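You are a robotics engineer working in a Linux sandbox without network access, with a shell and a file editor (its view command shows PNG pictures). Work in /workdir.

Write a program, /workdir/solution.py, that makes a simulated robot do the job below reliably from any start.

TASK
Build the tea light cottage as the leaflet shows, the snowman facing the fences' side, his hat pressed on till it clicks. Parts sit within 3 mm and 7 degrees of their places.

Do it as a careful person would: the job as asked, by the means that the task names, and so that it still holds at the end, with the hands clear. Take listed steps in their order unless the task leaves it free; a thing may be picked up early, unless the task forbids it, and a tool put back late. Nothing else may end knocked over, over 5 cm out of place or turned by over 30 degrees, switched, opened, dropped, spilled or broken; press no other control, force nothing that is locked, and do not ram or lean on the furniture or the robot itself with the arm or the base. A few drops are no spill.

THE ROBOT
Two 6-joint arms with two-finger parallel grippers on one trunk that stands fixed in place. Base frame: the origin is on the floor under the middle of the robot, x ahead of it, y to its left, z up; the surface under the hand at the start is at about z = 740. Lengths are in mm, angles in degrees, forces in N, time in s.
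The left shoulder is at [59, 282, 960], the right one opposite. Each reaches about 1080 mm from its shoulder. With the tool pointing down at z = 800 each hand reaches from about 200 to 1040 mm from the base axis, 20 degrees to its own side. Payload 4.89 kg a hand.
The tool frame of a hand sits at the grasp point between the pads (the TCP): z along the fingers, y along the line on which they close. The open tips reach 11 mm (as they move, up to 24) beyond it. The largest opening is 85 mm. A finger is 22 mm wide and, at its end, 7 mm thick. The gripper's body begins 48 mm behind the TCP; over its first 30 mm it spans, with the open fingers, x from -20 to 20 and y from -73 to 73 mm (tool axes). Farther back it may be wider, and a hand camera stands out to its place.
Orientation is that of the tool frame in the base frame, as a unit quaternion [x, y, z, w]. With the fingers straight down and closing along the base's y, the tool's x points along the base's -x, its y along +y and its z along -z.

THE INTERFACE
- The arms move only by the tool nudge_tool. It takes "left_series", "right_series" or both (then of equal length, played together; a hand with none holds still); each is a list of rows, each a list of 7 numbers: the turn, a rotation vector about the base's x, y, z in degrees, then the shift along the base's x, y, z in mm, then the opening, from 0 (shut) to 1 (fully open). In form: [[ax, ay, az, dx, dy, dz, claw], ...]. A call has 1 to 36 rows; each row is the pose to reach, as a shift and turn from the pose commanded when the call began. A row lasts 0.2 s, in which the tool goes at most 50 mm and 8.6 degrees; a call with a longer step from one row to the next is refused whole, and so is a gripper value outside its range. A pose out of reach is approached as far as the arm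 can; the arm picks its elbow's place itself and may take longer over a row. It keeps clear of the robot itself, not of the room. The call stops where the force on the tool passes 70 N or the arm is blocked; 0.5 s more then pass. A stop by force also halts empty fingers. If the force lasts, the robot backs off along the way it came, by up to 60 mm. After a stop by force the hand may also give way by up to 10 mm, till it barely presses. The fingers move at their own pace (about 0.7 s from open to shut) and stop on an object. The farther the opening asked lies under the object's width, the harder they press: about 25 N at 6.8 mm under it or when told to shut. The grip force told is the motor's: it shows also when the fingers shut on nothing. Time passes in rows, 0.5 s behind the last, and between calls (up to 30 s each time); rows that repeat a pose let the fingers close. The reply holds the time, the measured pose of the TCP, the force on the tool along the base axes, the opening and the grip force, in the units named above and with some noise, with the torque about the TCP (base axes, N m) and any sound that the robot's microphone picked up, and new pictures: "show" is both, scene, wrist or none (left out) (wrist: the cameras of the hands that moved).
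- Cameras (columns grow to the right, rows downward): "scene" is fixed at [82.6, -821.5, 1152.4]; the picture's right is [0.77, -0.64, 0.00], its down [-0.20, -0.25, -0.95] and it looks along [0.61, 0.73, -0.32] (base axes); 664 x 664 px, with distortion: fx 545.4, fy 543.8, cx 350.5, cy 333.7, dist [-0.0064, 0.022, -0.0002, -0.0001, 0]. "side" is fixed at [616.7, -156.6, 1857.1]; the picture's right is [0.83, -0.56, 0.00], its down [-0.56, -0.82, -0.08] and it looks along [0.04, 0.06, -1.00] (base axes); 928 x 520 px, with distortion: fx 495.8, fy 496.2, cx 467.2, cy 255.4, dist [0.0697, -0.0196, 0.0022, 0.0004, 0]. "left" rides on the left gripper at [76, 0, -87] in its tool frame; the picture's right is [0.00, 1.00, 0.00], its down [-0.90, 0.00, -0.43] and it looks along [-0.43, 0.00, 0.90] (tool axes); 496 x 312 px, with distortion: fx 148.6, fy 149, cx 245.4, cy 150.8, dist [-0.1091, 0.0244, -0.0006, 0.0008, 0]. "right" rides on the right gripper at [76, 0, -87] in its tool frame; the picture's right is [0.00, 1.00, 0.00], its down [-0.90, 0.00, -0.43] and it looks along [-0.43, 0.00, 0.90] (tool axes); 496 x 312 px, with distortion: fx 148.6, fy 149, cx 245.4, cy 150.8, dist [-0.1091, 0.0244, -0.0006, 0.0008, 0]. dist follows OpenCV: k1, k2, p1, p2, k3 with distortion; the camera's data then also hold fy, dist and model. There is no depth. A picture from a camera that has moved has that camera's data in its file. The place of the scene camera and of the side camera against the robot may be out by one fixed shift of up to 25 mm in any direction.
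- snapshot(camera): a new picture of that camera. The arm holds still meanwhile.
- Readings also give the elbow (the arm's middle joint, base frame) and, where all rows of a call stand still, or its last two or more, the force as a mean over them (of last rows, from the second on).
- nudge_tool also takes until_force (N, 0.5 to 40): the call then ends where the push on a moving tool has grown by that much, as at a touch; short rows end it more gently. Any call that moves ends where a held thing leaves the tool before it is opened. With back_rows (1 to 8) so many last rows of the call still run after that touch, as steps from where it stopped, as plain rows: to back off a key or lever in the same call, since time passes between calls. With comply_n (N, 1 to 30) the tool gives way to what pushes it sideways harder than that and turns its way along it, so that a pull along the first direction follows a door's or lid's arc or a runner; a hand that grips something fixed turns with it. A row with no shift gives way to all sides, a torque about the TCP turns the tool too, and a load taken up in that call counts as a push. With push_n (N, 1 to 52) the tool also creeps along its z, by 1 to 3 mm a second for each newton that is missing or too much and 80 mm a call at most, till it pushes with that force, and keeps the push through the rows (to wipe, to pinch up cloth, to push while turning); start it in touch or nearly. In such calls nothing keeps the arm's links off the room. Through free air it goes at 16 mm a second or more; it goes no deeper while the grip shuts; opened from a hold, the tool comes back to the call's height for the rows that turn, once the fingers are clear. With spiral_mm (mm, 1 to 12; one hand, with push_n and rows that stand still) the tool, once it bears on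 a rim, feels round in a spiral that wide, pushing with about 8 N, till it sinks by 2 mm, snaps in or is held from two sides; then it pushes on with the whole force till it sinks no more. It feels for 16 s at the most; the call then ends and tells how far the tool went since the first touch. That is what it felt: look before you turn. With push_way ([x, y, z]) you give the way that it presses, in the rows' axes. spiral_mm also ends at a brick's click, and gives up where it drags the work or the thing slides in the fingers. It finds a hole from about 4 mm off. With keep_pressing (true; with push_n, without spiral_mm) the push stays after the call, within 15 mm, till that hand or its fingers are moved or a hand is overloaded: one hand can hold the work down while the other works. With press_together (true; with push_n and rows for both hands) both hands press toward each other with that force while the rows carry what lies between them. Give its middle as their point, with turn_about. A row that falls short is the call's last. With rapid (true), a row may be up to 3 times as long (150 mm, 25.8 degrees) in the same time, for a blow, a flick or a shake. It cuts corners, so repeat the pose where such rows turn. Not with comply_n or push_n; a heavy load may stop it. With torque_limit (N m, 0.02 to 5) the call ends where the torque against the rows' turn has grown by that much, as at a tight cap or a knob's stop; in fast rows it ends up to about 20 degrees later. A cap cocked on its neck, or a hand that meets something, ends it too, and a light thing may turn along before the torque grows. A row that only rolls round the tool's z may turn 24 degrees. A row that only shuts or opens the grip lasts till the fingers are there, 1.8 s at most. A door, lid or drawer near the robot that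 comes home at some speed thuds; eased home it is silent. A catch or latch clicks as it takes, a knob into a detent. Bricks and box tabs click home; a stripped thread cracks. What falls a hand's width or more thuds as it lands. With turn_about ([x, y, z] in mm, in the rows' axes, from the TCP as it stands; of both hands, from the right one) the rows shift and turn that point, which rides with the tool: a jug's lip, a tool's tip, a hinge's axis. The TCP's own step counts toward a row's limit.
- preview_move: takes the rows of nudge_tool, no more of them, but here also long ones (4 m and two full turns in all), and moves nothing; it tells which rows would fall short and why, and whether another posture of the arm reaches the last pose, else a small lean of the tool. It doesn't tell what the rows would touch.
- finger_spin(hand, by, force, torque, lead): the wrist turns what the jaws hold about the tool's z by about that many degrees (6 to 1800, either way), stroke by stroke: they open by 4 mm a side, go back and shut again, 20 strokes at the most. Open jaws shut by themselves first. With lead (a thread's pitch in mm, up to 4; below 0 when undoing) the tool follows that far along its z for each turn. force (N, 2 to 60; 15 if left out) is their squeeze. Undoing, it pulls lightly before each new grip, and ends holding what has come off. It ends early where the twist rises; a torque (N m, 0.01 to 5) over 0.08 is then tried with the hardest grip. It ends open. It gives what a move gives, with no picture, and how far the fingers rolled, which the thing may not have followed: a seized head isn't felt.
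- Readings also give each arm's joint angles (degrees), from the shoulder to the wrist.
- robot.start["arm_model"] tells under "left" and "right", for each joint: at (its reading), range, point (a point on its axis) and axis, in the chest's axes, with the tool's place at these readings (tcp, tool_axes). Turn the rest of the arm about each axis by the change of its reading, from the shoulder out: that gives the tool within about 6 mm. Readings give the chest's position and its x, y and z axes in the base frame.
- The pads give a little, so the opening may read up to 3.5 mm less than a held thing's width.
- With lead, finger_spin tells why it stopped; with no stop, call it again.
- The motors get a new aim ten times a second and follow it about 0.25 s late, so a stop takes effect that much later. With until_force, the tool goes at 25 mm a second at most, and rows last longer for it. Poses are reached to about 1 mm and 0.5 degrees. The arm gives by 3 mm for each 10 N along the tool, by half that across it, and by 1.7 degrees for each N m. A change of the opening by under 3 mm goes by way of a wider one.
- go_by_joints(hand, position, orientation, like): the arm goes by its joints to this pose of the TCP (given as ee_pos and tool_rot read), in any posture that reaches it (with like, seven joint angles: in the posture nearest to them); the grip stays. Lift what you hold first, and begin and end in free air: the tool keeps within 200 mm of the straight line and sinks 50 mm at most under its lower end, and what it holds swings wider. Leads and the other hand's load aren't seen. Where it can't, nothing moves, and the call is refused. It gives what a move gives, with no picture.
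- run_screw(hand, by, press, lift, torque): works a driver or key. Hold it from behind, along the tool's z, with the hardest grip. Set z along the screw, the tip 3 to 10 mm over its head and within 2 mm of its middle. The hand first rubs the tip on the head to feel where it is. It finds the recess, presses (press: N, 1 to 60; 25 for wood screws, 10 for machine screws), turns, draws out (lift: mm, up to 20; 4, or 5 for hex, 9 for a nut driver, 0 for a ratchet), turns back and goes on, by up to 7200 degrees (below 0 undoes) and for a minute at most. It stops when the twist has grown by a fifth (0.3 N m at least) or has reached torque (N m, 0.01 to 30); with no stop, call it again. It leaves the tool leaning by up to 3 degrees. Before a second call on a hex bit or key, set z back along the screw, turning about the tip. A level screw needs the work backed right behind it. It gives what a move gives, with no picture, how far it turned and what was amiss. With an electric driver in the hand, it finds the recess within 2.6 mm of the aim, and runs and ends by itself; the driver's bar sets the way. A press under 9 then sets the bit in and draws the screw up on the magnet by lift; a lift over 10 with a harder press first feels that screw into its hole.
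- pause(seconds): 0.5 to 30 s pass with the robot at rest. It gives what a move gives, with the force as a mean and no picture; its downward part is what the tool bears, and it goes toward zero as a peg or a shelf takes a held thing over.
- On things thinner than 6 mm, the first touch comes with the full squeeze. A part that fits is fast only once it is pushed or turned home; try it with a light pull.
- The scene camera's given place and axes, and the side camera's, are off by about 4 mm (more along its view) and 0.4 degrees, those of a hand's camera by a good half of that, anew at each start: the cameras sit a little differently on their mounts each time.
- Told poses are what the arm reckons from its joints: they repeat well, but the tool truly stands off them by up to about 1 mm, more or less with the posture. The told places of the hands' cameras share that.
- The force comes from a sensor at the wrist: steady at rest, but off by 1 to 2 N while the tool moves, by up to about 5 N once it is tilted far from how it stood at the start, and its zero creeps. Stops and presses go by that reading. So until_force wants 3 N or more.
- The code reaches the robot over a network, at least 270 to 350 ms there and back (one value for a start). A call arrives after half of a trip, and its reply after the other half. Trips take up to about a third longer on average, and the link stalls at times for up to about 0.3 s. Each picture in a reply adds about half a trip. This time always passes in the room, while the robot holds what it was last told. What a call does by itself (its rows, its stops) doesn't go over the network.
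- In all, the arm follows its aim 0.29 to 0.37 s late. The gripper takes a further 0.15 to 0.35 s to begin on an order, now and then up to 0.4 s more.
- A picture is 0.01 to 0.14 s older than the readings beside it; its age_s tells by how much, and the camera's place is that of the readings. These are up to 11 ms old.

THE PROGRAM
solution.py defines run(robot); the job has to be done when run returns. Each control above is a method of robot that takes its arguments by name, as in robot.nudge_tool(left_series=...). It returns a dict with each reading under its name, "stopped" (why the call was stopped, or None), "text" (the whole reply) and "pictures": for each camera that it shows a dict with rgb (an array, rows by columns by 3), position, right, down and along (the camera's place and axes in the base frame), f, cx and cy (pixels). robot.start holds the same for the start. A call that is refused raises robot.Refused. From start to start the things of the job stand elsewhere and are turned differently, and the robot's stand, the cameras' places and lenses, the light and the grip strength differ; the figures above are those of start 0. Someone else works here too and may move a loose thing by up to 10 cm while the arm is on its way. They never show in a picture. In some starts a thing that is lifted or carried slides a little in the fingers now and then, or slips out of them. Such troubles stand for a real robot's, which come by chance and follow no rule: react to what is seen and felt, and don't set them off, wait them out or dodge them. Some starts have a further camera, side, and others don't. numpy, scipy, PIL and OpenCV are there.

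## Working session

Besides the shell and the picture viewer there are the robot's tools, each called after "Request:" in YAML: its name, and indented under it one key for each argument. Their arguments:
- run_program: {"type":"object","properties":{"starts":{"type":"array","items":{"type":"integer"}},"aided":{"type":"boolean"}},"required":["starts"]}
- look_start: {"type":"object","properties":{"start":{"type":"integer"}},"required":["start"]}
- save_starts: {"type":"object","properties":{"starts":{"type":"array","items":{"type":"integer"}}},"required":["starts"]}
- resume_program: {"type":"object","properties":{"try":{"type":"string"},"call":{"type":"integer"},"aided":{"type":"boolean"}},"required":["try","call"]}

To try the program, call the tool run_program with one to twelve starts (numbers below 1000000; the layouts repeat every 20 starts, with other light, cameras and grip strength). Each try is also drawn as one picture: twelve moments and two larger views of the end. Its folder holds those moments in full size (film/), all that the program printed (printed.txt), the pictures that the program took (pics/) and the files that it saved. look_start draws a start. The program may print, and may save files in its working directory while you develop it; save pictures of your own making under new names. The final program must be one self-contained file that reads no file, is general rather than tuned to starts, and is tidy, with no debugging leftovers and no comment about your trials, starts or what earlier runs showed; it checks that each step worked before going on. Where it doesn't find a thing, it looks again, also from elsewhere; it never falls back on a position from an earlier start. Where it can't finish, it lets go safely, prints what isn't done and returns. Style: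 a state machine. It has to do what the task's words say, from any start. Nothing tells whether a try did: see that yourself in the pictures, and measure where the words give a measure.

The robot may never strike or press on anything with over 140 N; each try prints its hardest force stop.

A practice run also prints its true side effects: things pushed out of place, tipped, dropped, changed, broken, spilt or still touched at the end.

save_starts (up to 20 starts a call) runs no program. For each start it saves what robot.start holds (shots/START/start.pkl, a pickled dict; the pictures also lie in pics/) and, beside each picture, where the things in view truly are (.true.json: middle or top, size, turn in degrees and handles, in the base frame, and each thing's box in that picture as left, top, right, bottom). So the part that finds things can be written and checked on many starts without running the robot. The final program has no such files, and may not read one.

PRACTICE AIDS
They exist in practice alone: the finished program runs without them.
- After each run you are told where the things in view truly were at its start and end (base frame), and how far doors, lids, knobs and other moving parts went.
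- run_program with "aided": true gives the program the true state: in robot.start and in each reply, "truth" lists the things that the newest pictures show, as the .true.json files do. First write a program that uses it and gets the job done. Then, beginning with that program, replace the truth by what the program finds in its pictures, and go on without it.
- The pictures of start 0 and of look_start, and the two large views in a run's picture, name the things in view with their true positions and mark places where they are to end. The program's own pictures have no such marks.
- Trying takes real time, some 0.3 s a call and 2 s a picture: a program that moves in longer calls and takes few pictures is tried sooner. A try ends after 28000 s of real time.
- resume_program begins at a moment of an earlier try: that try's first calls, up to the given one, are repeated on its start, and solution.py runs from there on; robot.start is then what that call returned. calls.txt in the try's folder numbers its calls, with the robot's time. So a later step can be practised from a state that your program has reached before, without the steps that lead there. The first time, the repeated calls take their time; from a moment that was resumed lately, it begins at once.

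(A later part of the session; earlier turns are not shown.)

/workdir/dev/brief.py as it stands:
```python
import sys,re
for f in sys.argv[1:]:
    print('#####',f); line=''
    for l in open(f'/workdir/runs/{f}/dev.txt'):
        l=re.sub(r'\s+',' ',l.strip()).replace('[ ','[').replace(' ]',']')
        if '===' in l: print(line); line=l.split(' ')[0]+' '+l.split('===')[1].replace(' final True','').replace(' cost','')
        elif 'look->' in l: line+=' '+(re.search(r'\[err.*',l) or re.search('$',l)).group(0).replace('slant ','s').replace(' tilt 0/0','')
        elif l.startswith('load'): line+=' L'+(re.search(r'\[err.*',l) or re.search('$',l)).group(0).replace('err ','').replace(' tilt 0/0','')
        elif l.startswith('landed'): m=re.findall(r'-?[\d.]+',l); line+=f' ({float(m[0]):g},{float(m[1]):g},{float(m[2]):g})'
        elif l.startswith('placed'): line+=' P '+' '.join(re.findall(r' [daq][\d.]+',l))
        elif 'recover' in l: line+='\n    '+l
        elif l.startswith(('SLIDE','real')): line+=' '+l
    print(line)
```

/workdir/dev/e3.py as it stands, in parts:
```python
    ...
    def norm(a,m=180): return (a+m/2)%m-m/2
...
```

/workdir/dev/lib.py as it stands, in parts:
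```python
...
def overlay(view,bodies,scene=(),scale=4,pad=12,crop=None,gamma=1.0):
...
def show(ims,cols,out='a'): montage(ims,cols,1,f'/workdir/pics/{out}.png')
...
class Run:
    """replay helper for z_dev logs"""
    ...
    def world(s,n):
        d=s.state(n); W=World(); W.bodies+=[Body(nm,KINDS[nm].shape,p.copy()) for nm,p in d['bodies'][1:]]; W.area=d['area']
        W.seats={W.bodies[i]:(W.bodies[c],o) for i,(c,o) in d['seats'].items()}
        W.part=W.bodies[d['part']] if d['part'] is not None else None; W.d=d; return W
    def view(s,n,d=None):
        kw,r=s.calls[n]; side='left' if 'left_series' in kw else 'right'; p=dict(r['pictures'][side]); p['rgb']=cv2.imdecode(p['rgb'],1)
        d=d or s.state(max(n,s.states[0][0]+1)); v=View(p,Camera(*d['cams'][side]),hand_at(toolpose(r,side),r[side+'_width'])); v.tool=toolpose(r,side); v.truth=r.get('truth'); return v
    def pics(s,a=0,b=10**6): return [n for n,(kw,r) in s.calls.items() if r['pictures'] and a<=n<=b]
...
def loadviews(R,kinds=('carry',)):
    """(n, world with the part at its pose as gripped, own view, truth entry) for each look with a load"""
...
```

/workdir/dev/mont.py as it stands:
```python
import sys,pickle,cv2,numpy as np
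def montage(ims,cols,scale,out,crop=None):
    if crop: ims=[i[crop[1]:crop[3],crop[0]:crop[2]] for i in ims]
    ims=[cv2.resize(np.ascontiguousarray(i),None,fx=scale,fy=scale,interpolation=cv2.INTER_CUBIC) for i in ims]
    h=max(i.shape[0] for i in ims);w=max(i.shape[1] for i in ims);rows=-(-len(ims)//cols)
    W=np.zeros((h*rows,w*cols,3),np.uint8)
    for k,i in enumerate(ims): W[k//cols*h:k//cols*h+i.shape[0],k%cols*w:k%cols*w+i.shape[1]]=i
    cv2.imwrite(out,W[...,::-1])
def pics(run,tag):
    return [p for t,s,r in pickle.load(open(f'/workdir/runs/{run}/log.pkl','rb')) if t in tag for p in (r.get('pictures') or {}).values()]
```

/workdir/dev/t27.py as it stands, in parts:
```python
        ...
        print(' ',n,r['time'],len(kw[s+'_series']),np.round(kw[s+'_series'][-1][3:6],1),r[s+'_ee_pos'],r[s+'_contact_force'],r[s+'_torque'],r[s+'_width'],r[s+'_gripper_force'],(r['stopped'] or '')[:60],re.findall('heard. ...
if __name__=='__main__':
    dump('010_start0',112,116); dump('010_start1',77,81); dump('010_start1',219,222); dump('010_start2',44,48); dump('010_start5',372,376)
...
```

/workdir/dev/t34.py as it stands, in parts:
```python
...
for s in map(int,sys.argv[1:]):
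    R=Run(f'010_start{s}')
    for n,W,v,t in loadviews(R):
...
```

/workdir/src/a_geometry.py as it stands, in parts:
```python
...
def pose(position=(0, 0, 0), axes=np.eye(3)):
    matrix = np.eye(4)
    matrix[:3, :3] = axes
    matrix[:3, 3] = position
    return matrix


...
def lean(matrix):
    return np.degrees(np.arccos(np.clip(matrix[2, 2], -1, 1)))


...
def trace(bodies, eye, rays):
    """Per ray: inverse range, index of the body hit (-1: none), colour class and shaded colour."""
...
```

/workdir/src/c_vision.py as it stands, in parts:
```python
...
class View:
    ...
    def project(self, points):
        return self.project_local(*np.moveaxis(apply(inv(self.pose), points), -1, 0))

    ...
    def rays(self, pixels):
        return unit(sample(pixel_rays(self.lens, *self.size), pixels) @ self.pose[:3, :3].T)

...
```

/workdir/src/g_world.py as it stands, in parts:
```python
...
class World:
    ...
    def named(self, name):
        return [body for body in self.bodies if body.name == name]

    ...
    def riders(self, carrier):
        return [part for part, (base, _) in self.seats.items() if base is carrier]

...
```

```bash
cd /workdir; grep -v "^    c[0-9]* \[6\]" runs/010_start2/dev.txt | sed -n '24,200p' | cut -c1-220; echo; grep -A22 "=== 16" runs/010_start7/dev.txt | cut -c1-200 | head -40
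```

```text
c23 look->PICK 1s [ 615.4 -378.9  759.5] l0 [err [ 0.4 -0.9  3.5] yaw -3 tilt 0/0] slant 0 w38
c28 pick->CARRY 0s w 37.2
    load foot[ 0.6 -0.5  0.1] rot[0.3 0.3 0. ] q0.55 [err [ 1.4 -1.4  3.6] yaw -3 tilt 1/0]
    SLIDE [-1.4  1.4 -3.6]
    c35 [5] z797.2 F[0.3, 0.1, 0.9] T[-0.04, 0.01, 0.01] w37.2 F-STOP 
      landed [-0.6  0.2 -0.7] -0.4
c35 seat->CHECK 0s height -0.7 side [-0.6  0.2] -0.4
    placed tea light d0.7 a2.8 [0.9 0.7 0.6] [ 1.6 -2.2  1.1] q0.79
c38 check->CHOOSE 0s 
c38 choose->LOOK 0s === 1 post left cost 1.3 final True
c41 look->PICK 0s [521.3 350.6 746.1] l0 [err [ 0.3 -0.5  0.1] yaw -0 tilt 0/0] slant 0 w20
c46 pick->CARRY 0s w 20.1
    c47 [] z959.6 F[-1.2, 1.7, 0.2] T[-0.18, -0.12, 0.01] w0.0 stopped in row 10 (left hand): the held thing left the tool; the commanded pose is now the measured one heard: thud
c47 recover->CHOOSE 0s the post has slipped out of the fingers
c47 choose->LOOK 0s === 1 post left cost 1.3 final True
c49 look->PICK 1s [535. 290. 746.] l0 [err [0.1 0.  0. ] yaw -0 tilt 0/0] slant 0 w20
c54 pick->CARRY 0s w 20.1
    load foot[0. 0. 0.] rot[ 0. -0. -0.] q0.96 [err [0.7 0.2 1.2] yaw 0 tilt 0/1]
    c58 [5] z835.4 F[-0.3, 0.5, 0.8] T[-0.05, -0.01, 0.01] w20.1 F-STOP 
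      landed [-0.3 -0.1  0.6] 0.2
c58 seat->CHECK 0s height 0.6 side [-0.3 -0.1] 0.2
    placed post d0.9 a1.2 [-0.6  0.4  0.5] [ 0.6 -0.2  1. ] q0.79
c61 check->CHOOSE 0s 
c61 choose->LOOK 0s === 2 post left cost 1.5 final True
c63 look->PICK 0s [548.6 229.6 746.1] l0 [err [ 0.7 -0.3  0.1] yaw -0 tilt 0/0] slant 0 w20
c68 pick->CARRY 0s w 20.1
    load foot[0. 0. 0.] rot[-0.  0.  0.] q0.95 [err [-0.6  0.4  0.2] yaw 0 tilt 0/0]
    c75 [5] z843.2 F[-0.7, -0.1, 0.6] T[0.0, -0.03, -0.01] w20.1 F-STOP 
      landed [0.1 0.1 8.7] -0.3
c76 seat->SEAT 0s height 12.7 side [0.7 0.7] -0.3
    c81 [5] z842.9 F[-0.5, 1.5, -0.6] T[0.07, -0.03, 0.01] w20.1 F-STOP 
      landed [-0.7 -0.   8.4] -0.3
c82 seat->SEAT 0s height 12.9 side [-0.4 -0.4] -0.3
    c87 [5] z843.5 F[-0.8, 0.1, 0.8] T[0.0, -0.03, 0.01] w20.1 F-STOP 
      landed [ 0.6 -0.4  9. ] 0.2
c88 seat->SEAT 0s height 13.1 side [ 0.5 -0.5] 0.2
    c93 [5] z844.2 F[-0.4, 0.1, 0.5] T[-0.02, -0.07, 0.01] w20.1 F-STOP 
      landed [-0.1 -1.2  9.7] -0.3
c94 seat->SEAT 0s height 12.7 side [-0.2 -1.4] -0.3
    c99 [5] z833.3 F[-0.5, 0.1, 0.6] T[0.0, -0.06, 0.02] w20.1 F-STOP 
      landed [ 0.   0.1 -1.2] 0.1
c99 seat->CHECK 0s height -1.2 side [0.  0.1] 0.1
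    placed post d0.5 a1.0 [ 0.4  0.4 -0.1] [ 0.7  0.2 -0.7] q0.50
c102 check->CHOOSE 0s 
c102 choose->LOOK 0s === 3 post right cost 1.9 final True
c104 recover->CHOOSE 0s the right arm finds no free way
c104 choose->LOOK 0s === 3 post right cost 1.9 final True
c104 recover->CHOOSE 0s the right arm finds no free way
c104 choose->LOOK 0s === 3 post right cost 1.9 final True
c104 recover->FINISH 0s the right arm finds no free way
real 490s cpu 50s

c367 choose->LOOK 1s === 16 fence right cost 3.2 final True
    settle fence sh0.50 [ 601.5 -234.3  746.4] 93 l0
    best fence sh0.20 g10 [ 580.3 -224.3  763. ] l90 1s
    settle fence sh0.13 [ 579.9 -218.   763.2] -112 l90
c369 look->PICK 3s [ 601.5 -234.3  746.4] l0 [err [-0.5 -0.3  0.9] yaw 1 tilt 0/0] slant 0 w6
    c372 [6] z797.9 F[-0.4, -1.5, -0.2] T[0.22, -0.05, 0.01] w17.9  
c374 pick->CARRY 0s w 6.0
    load foot[0. 0. 0.] rot[-0.  0. -0.] q0.21 [err [ 0.2 -0.   0.9] yaw 0 tilt 0/1]
    best plinth sh-0.17 g-1036 [627.2 -61.9 760. ] l0 4s
    track plinth False d[0. 0. 0.] 0.0 q0.06
c377 recover->CARRY 0s the plinth is not to be seen
    load foot[0. 0. 0.] rot[ 0. -0. -0.] q0.06 [err [0.  0.1 0.9] yaw -0 tilt 1/1]
    best plinth sh-0.08 g-440 [611.9 -67.3 760. ] l0 4s
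    track plinth False d[0. 0. 0.] 0.0 q0.15
c380 recover->CARRY 0s the plinth is not to be seen
    load foot[0. 0. 0.] rot[ 0. -0. -0.] q0.15 [err [0.2 0.4 0.6] yaw -0 tilt 1/1]
    best plinth sh-0.07 g-401 [613.2 -67.1 760. ] l0 4s
    track plinth False d[0. 0. 0.] 0.0 q0.10
c383 recover->FINISH 0s the plinth is not to be seen
real 1566s cpu 91s
```

```bash
cd /workdir; python3 dev/brief.py 010_start0 010_start7 010_start8 | cut -c1-330; grep -B3 -A28 "slipped" runs/010_start0/dev.txt | grep -v landed | cut -c1-200 | head -60
```

```text
##### 010_start0

c21  0 tea light right 2.1 [err [0.2 0.2 1.2] yaw 1] s0 w38 L[[-0.2 0.3 0.8] yaw 2] (-0.3,0.4,0.8) P  d1.6  a1.2  q0.86
c38  1 post left 1.3 [err [0. -1. 0.1] yaw -1] s0 w20 L[[-0. -0. -0.3] yaw 0 tilt 0/1] (-0.2,0.8,-1.3) P  d0.7  a1.0  q0.75
c56  2 post left 1.5 [err [0.2 -1. 0.3] yaw -1] s0 w20 L[[-0.6 0.7 0.8] yaw -1] (-0.2,-0.4,10.2) (-0.2,-0.2,10.4) (-0.4,0.2,10.2) (1.1,0.2,8.5) (-0.1,-0.5,10.1) (1.1,-0,8.9) (1.2,0.5,-0.7) P  d0.2  a0.6  q0.82
c107  3 post left 1.5 [err [0.2 -1.4 0.4] yaw -1] s0 w20
    c115 recover->CHOOSE 0s the post has slipped out of the fingers
c115  3 post left 1.5 [err [-0.7 -1.1 0.5] yaw -0] s0 w20 L[[-0.3 -0.6 0.7] yaw 1] (-0,-0.3,-0.8) P  d0.6  a0.3  q0.90
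c153  4 post left 1.2 [err [0.3 -1.3 -0.2] yaw -0] s0 w20 L[[-0.7 -1.5 0.2] yaw -1] (0.2,0.2,-0.8) P  d0.5  a0.3  q0.73
c170  5 window gable left 1.5 [err [0.5 -1.5 0.5] yaw -0] s0 w6 L[[-0.6 -0. 1.] yaw 0] (0.1,-0.5,72.6) (-0.1,-0.7,1) P  d1.1  a0.3  q0.92
c188  6 door gable left 1.6 [err [-0.3 -1.2 0.] yaw -1] s0 w6 L[[1. -0.6 0.2] yaw 0] (0.3,-0.3,0.3) P  d0.3  a0.4  q0.90
c205  7 side wall left 1.4 [err [-0.4 -1.1 0.4] yaw -0] s0 w6 L[[-0.7 -1.2 0.9] yaw 0] (0.7,0.3,0.3) P  d0.5  a1.4  q0.77
c221  8 side wall left 1.4 [err [0.2 -0.8 0.1] yaw -1] s0 w6 L[[-0.8 -1.4 0.4] yaw 0] (0.3,0.4,0.1) P  d0.3  a0.7  q0.73
c238  9 snowman right 2.8  L (-0.2,0.5,8.4) (0.8,0.2,8.9) (-0.3,0.5,8.1) (-0.5,0.5,8.2) (0.6,-0.9,9) (-0.2,0,9.1) (0.6,-0.7,9.1) (1.2,0,8.8) (0.7,0.3,9)
    c301 recover->CARRY 0s the snowman does not go into its place L (-0.4,0.6,8.5) (-0.5,0.8,8.3) (-0.3,0.6,8.4) (0.1,-0.3,9) (0.4,0.9,9.1) (0.2,0.8,8.9) (-0.3,-0.2,9.2) (1.1,0.4,9.1) (0.5,0.8,8.9)
    c358 recover->CARRY 0s the snowman does not go into its place L (-0.1,1,8.3) (-0.3,-0.1,8.9) (-0.5,1.2,8) (0.5,0.6,8.7) (0,0.3,8.4) (0,0.4,8.4) (-0.3,0.9,8.4) (0.1,-0.5,8.9) (0.7,-0.7,8.7)
    c412 recover->FINISH 0s the snowman does not go into its place real 1487s cpu 76s
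##### 010_start7

c21  0 tea light right 1.9 [err [-0.3 0.1 1.] yaw -6] s0 w38 L[[-0.1 0.3 1.5] yaw -6 tilt 1/0] (0.6,0.3,1.5) P  d2.0  a1.3  q0.77
c38  1 post left 1.4 [err [-1.1 0.7 1.2] yaw -0] s0 w20 L[[-1.5 -0.1 1.4] yaw -0] (-0.2,-0.3,-0.4) P  d0.6  a0.6  q0.86
c53  2 post left 1.5 [err [-0.6 0.7 0.2] yaw -0] s0 w20 L[[0.8 0.4 0.1] yaw 0] (-0.5,-0.5,8.8) (0.3,0.3,9.8) (-0.4,-0.7,-1.1) P  d0.7  a0.8  q1.00
c83  3 post left 1.5 [err [-0.6 0.9 0.2] yaw -0] s0 w20 L[[0.5 0.6 0.8] yaw 0] (-0.7,0.7,9.9) (-0.6,-0,0.7) P  d0.4  a0.4  q0.81
c107  4 post left 1.2 [err [-0.7 1. 1.1] yaw -0] s0 w20 L[[-1.2 0.1 1.4] yaw 0 tilt 0/1] (0.4,-0.1,10) (-0,0.4,10.7) (0.3,-0.1,0.6) P  d0.7  a0.7  q0.92
c136  5 window gable left 1.5 [err [-1.2 0.7 1.1] yaw -0] s0 w6 L[[-1.2 0.3 0.7] yaw -0] (0.3,-0.8,1.5) (0.5,-1,1.3) P  d1.6  a0.4  q0.91
c154  6 door gable left 1.6 [err [-0.8 0.4 0.3] yaw 0] s0 w6 L[[-0.4 -0.1 -0.] yaw -0] (-0.2,-0.2,0.5) P  d1.3  a0.9  q0.93
c171  7 side wall left 1.4 [err [-1.5 0.2 0.8] yaw 0] s0 w6 L[[-0.5 1.3 0.2] yaw 0] (-0.1,0.3,0.7) P  d0.2  a1.0  q0.74
c188  8 side wall left 1.4 [err [-1.1 0.3 0.5] yaw 0] s0 w6 L[[-0.4 0.6 0.4] yaw 0] (-0,0.1,0) P  d0.1  a1.1  q0.76
c205  9 snowman right 2.4  L (0.7,-0.7,-2) P  d3.5  a5.8  q0.56
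    c224 recover->CHOOSE 0s the snowman is not in its place
c224  9 snowman right 3.2  L (0.1,-0.3,-0.7) P  d1.2  a1.7  q0.51
c241  10 hat right 1.8  L (-0.3,-0.1,-1.6) P  d1.3  a1.3  q0.90
c261  11 roof right 1.3 [err [-0.9 -0.1 1.3] yaw -0 tilt 7/7] s7 w14 L[[-0.6 -0.1 1.1] yaw -0 tilt 1/1] (0.2,0.8,2) (0.4,1.2,1.8) P  d1.6  a0.3  q0.81
c280  12 chimney right 1.2 [err [-0.9 -0.6 0.5] yaw -0] s0 w24 L[[0. -0.5 0.1] yaw 0] (0.2,-0.2,1.3) P  d1.1  a0.7  q0.83
c297  13 fir right 1.4 [err [-0.3 0.4 0.8] yaw 1] s0 w8.0 L[[-0.4 -0.1 0.3] yaw -0] (-0.3,-0.1,-1.3) P  d0.6  a0.8  q1.00
c314  14 fir right 2.4 [err [-0.4 0.2 1.1] yaw 1] s15 w8.0 L[[0.1 -0.2 1.] yaw -0 tilt 0/1] (0.5,-0.2,8.3) (0.8,-0.5,8.1) (0.6,-0.3,8.5) (0.8,-0.3,-1.6) P  d0.3  a2.1  q0.98
c350  15 fence right 1.8 [err [-0.5 0.4 0.5] yaw 0] s0 w6 L[[0.5 0.1 -0.5] yaw -0 tilt 1/0] (0.6,0.2,-1.3) P  d0.6  a0.9  q0.97
c367  16 fence right 3.2 [err [-0.5 -0.3 0.9] yaw 1] s0 w6 L[[0.2 -0. 0.9] yaw 0 tilt 0/1]
    c377 recover->CARRY 0s the plinth is not to be seen L[[0. 0.1 0.9] yaw -0 tilt 1/1]
    c380 recover->CARRY 0s the plinth is not to be seen L[[0.2 0.4 0.6] yaw -0 tilt 1/1]
    c383 recover->FINISH 0s the plinth is not to be seen real 1566s cpu 91s
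##### 010_start8

c21  0 tea light right 1.8 [err [-0.4 1.4 1.] yaw -4] s0 w38 L[[-1.3 2.6 1.1] yaw -5] (-0.7,-0.5,1.2) P  d1.1  a3.2  q0.78
c38  1 post left 1.3 [err [0.4 0.8 0.1] yaw -0] s0 w20 L[[0.3 0.8 0.4] yaw 0] (0.2,0.3,-1.4) P  d1.0  a0.5  q0.62
c57  2 post left 1.4 [err [-0.1 1.3 0.3] yaw -0] s0 w20 L[[-0.2 0.9 -0.1] yaw 0 tilt 0/1] (0.1,0.1,-0.8) P  d0.7  a0.6  q0.50
c74  3 post left 1.6 [err [0.2 0.7 0.2] yaw -0] s0 w20 L[[-0.1 0.1 -0.1] yaw -1] (-0.8,0.4,0.1) P  d0.8  a0.4  q0.89
c92  4 post left 1.7 [err [-0.4 1.2 1.] yaw -1] s0 w20 L[[-0.6 0.8 1.6] yaw 0 tilt 0/1] (-0.1,0.1,10.4) (0,0.2,0.6) P  d0.5  a0.5  q0.92
c112  5 window gable left 1.6 [err [-0.4 0.5 0.7] yaw -1] s0 w6 L[[0.1 0.6 0.4] yaw 0] (0.5,0.5,1.1) P  d1.3  a0.7  q0.80
c130  6 door gable left 1.5 [err [-0.5 1.4 0.4] yaw -0] s0 w6 L[[0.4 0.5 0.4] yaw 0] (-0.5,0.3,-0) P  d1.3  a2.5  q0.80
c147  7 side wall left 1.5 [err [0.1 1.3 0.7] yaw -0] s0 w6 L[[-1.4 0.4 0.8] yaw 0] (-0.3,-0.1,0.3) P  d0.2  a1.0  q0.95
c164  8 side wall left 1.6 [err [-0.4 0.9 -0.1] yaw -1] s0 w6 L[[-0.1 0.3 -0.1] yaw 0] (0.1,0.1,-0.6) P  d0.3  a0.2  q0.79
c181  9 snowman right 2.5  L (-0.3,0.1,9.8) (-0.7,-0.3,9.9) (0.3,-0.5,9.8) (0.8,0.5,9.8) (0.3,-0.2,9.8) (0.3,-0,9.8) (-0.1,0.3,9.7) (0.2,-1.1,9.6) (-0.6,-0.4,9.8)
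    c245 recover->CARRY 0s the snowman does not go into its place L (-0.5,-0,9.4) (0.5,-0.5,9.8) (-0.3,-0.1,9.6) (0.9,-0,9.3) (0,0.2,9.6) (0.5,0.2,9.4) (0.2,0,9.5) (0.6,0.2,9.6) (0.2,0,9.6)
    c302 recover->CARRY 0s the snowman does not go into its place L (0.1,-0.1,9.7) (0.2,0.4,9.6) (-0,0.1,9.8) (-0,-0.7,9.6) (-0.3,-0.4,9.6) (0.8,0.2,9.7) (-0.9,-0.1,9.8) (-0.2,0.3,9.7) (-0.5,-0.7,9.7)
    c359 recover->FINISH 0s the snowman does not go into its place real 1225s cpu 57s
    c112 [6] z830.9 F[-0.5, 0.2, 1.1] T[-0.04, -0.08, 0.03] w32.1  
c114 pick->CARRY 0s w 20.1
    c115 [] z958.9 F[-0.4, -0.4, 0.1] T[0.0, -0.1, 0.03] w0.0 stopped in row 12 (left hand): the held thing left the tool; the commanded pose is now the measured one heard: thud
c115 recover->CHOOSE 0s the post has slipped out of the fingers
c115 choose->LOOK 0s === 3 post left cost 1.5 final True
c117 look->PICK 0s [577.2 180.9 746.5] l0 [err [-0.7 -1.1  0.5] yaw -0 tilt 0/0] slant 0 w20
    c120 [6] z831.7 F[-0.2, -0.3, 0.5] T[0.03, -0.06, 0.05] w32.7  
c122 pick->CARRY 0s w 20.1
    load foot[0. 0. 0.] rot[-0.  0. -0.] q0.92 [err [-0.3 -0.6  0.7] yaw 1 tilt 0/0]
    c129 [5] z834.5 F[-0.5, 0.2, 0.6] T[-0.04, -0.14, 0.03] w20.1 F-STOP 
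c129 seat->CHECK 0s height -0.8 side [-0.  -0.3] 0.3
    placed post d0.6 a0.3 [-0.5  0.2 -0.2] [-0.1 -0.  -0.3] q0.90
c132 check->CHOOSE 0s 
c132 choose->SEARCH 0s 
    best post sh0.04 g1 [ 544.6 -340.8  750. ] l90 3s
    best post sh-0.14 g-6 [739.4  -1.7 748.5] l100 2s
    best post sh-0.16 g-18 [ 617.8 -484.7  750. ] l90 2s
    best post sh-0.02 g-0 [ 752.  -458.9  766. ] l90 3s
    best post sh0.89 g325 [595.5 217.7 756. ] l0 2s
c153 search->CHOOSE 14s 
c153 choose->LOOK 0s === 4 post left cost 1.2 final True
    settle post sh0.86 [595.3 217.7 755.8] -109 l0
c155 look->PICK 0s [595.3 217.7 755.8] l0 [err [ 0.3 -1.3 -0.2] yaw -0 tilt 0/0] slant 0 w20
    c158 [6] z839.9 F[-0.5, 0.1, 0.8] T[-0.03, -0.08, 0.01] w32.4  
c160 pick->CARRY 0s w 20.1
    load foot[0. 0. 0.] rot[ 0. -0.  0.] q0.95 [err [-0.7 -1.5  0.2] yaw -1 tilt 0/0]
    track plinth True d[ 0.  -0.6 -0.7] 0.0 q0.67
    track plinth True d[-0.1  0.1  0.2] 0.0 q0.62
    c167 [5] z833.0 F[-0.5, 0.8, 1.0] T[-0.1, -0.11, 0.03] w20.1 F-STOP 
c167 seat->CHECK 0s height -0.8 side [0.2 0.2] -0.1
```

```bash
cd /workdir/dev; export OMP_NUM_THREADS=1 OPENBLAS_NUM_THREADS=1; cat > t35.py <<'E'
from lib import *
R=Run('010_start7'); ims=[]
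for n in (358,375):
    v=R.view(n); W=R.world(n); p=W.part; p.pose=v.tool@inv(W.d['grip']); pl=W.named('plinth')[0]
    ims.append(cv2.resize(v.rgb[:,60:440],None,fx=2.3,fy=2.3,interpolation=cv2.INTER_CUBIC))
    ims.append(overlay(v,[pl]+W.riders(pl),W.bodies,scale=2.3,crop=(60,0,440,312)))
show(ims,2)
R=Run('010_start2'); W=R.world(104); print([(b.name,b.pose[:3,3],lean(b.pose)) for b in W.bodies if b.name in('post','plinth','small tray','large tray','roof')]); print(W.part.pose[:3,3])
for n in (102,103,104): kw,r=R.calls[n]; print(n,list(kw),r['right_ee_pos'],r['right_tool_rot'],r['left_ee_pos'])
E
python3 t35.py
```

```text
[('large tray', array([ 661.18, -335.37,  755.65]), np.float64(0.08257922458706707)), ('small tray', array([619.85, 277.37, 755.98]), np.float64(0.11800198482752024)), ('post', array([686.6 ,   8.96, 750.04]), np.float64(0.06344374499283169)), ('post', array([687.76, -81.03, 750.1 ]), np.float64(0.06344374499283169)), ('post', array([562.14, 169.1 , 746.14]), np.float64(0.11800198482752024)), ('plinth', array([705.19, -35.79, 760.05]), np.float64(0.06344374499283169)), ('roof', array([ 821.04, -405.57,  802.58]), np.float64(6.851902026950928))]
[562.14 169.1  746.14]
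102 ['left_series', 'show'] [429.8, -399.6, 1050.2] [0.0, 1.0, -0.002, 0.0] [687.7, -80.5, 908.1]
103 ['left_series'] [429.8, -399.6, 1050.1] [0.0, 1.0, -0.001, 0.0] [445.7, 267.6, 1050.0]
104 ['left_series'] [429.7, -399.7, 1050.2] [0.0, 1.0, -0.001, 0.0] [429.5, 290.5, 1049.8]
```

View /workdir/pics/a.png

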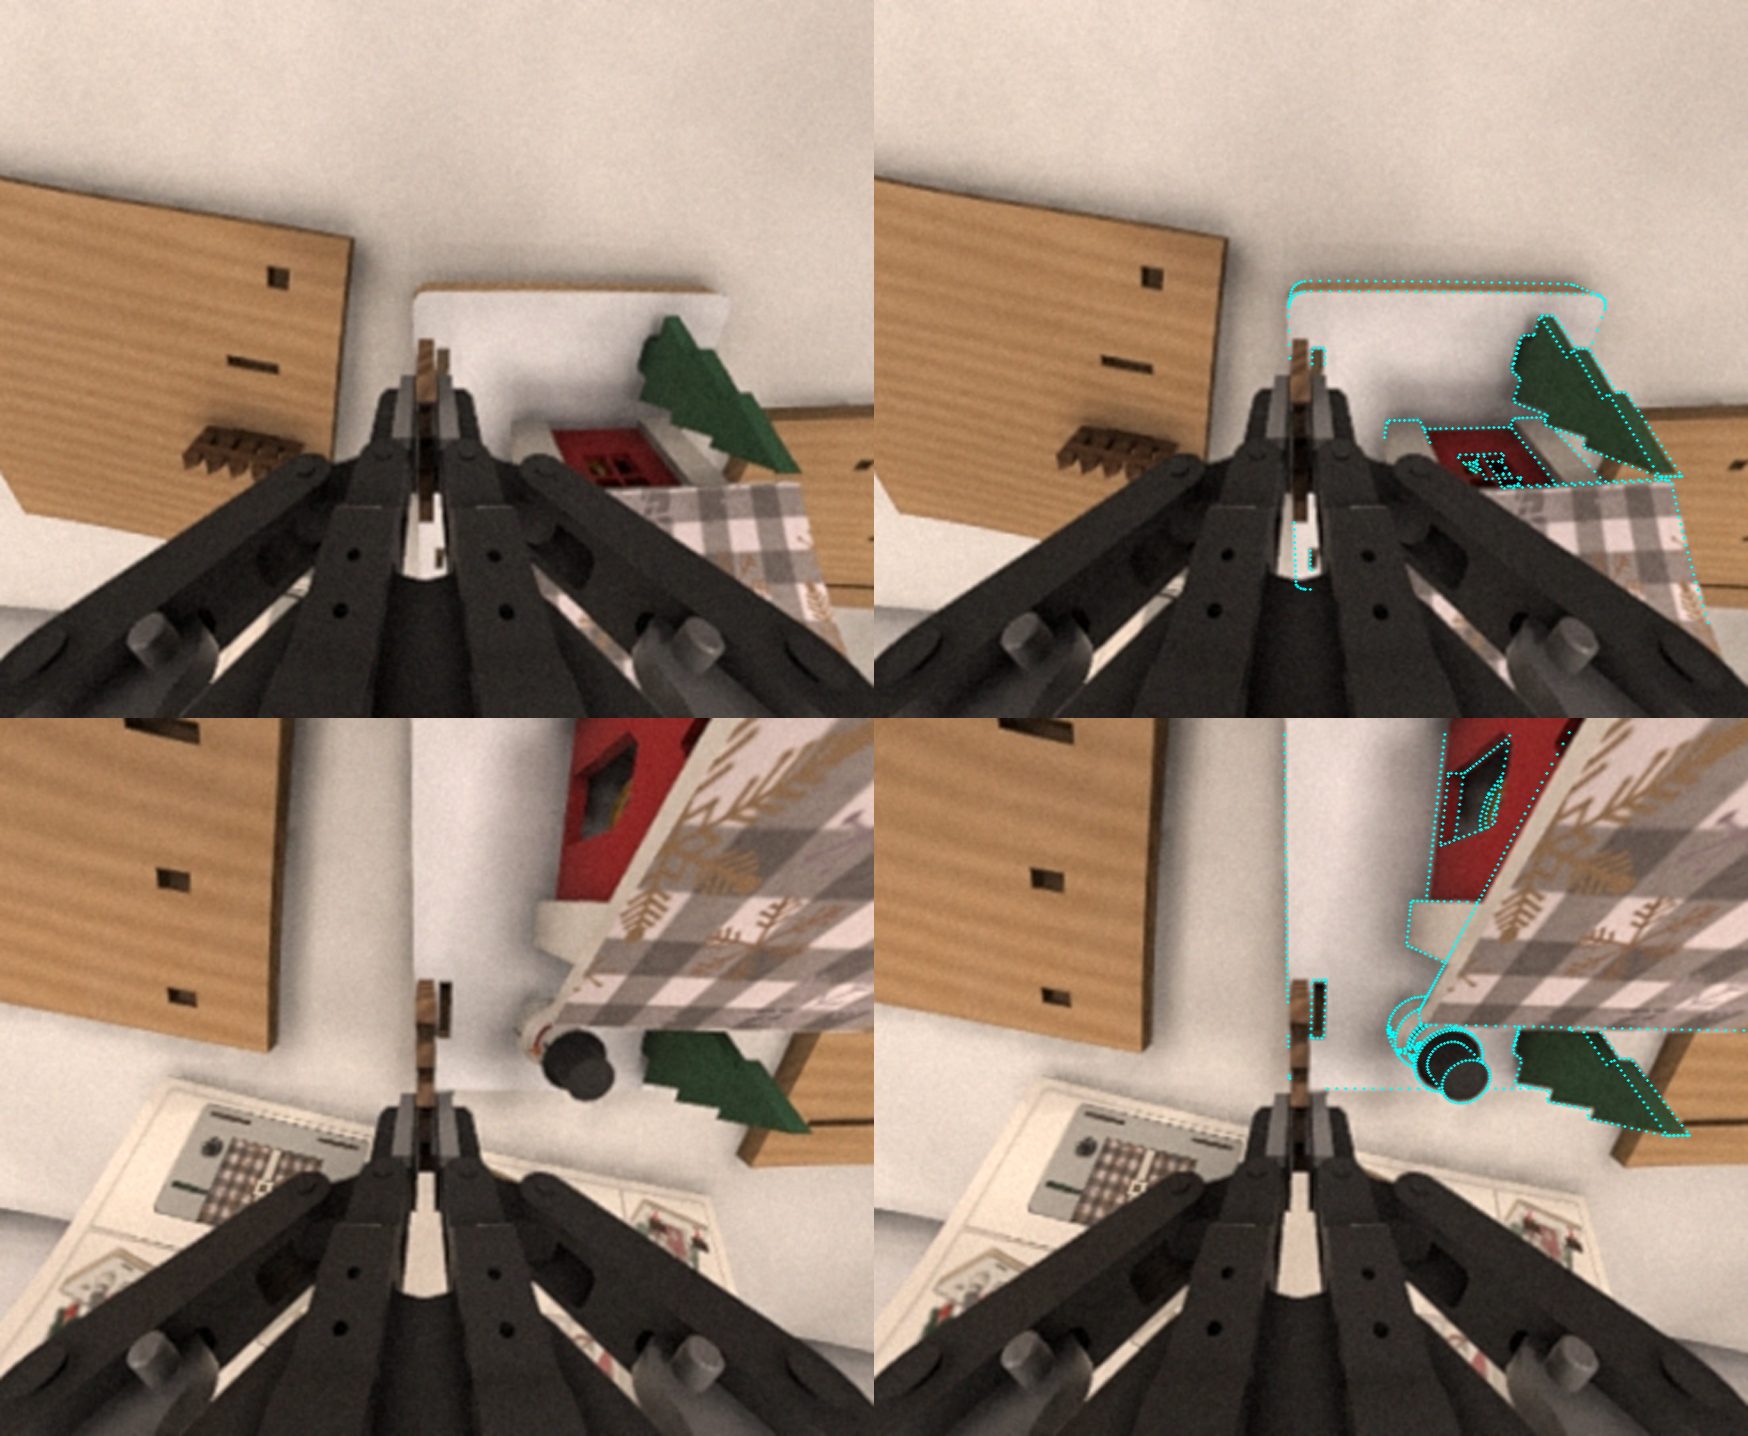

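```bash
cd /workdir/dev; export OMP_NUM_THREADS=1 OPENBLAS_NUM_THREADS=1; cat > t36.py <<'E'
from lib import *
def snowviews():
    out=[]
    for s in (0,1,5,7,8):
        R=Run(f'010_start{s}'); prev=0
        for n,k,d in R.states:
            if d['part'] is not None and d['bodies'][d['part']][0]=='snowman' and k in('look','check'):
                W=R.world(n+1); V=[R.view(m) for m in R.pics(prev+1,n)]
                out.append((f'{s}:{n}{k}',W,W.part,V))
            if d['part'] is not None and d['bodies'][d['part']][0]=='hat' and k in('carry',):
                W=R.world(n+1); v=R.view(n); W.part.pose=v.tool@inv(d['grip']); out.append((f'{s}:{n}hat',W,W.named('snowman')[0],[v]))
            prev=n
        for n,W,v,t in loadviews(R):
            if W.part.name=='snowman' and not any(o[0].startswith(f'{s}:') and 'hand' in o[0] and norm(o[1].grip-W.grip)<1e-6 for o in out): out.append((f'{s}:{n}hand',W,W.part,[v]))
    return out
def crop(v,p,size=230):
    c=v.project(p.middle); r=30*150/norm(p.middle-v.eye)+2; cr=tuple(int(x) for x in (c[0]-r,c[1]-r,c[0]+r,c[1]+r))
    return cv2.resize(v.rgb[cr[1]:cr[3],cr[0]:cr[2]],(size,size),interpolation=cv2.INTER_CUBIC)
def render(v,p,scene,size=230):
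    c=v.project(p.middle); r=30*150/norm(p.middle-v.eye)+2; cr=tuple(int(x) for x in (c[0]-r,c[1]-r,c[0]+r,c[1]+r))
    xs=cr[0]-.5+(np.arange(size)+.5)*(cr[2]-cr[0])/size; ys=cr[1]-.5+(np.arange(size)+.5)*(cr[3]-cr[1])/size
    col=trace([v.hand,p]+[b for b in scene if b is not p],v.eye,v.rays(np.dstack(np.meshgrid(xs,ys)).reshape(-1,2)))[3].reshape(size,size,3).astype('f4')
    col=cv2.GaussianBlur(col**2.2,(0,0),.7*size/(2*r))**(1/2.2)
    return (col*v.camera.white).clip(0,255).astype('u1')
if __name__=='__main__':
    ims=[]
    for name,W,p,V in snowviews():
        for v in V:
            im=crop(v,p); cv2.putText(im,name,(2,14),0,.5,(0,0,255),1); ims+= [im,render(v,p,W.bodies)]
    show(ims,8)
E
python3 t36.py
```

```text
(no output)
```

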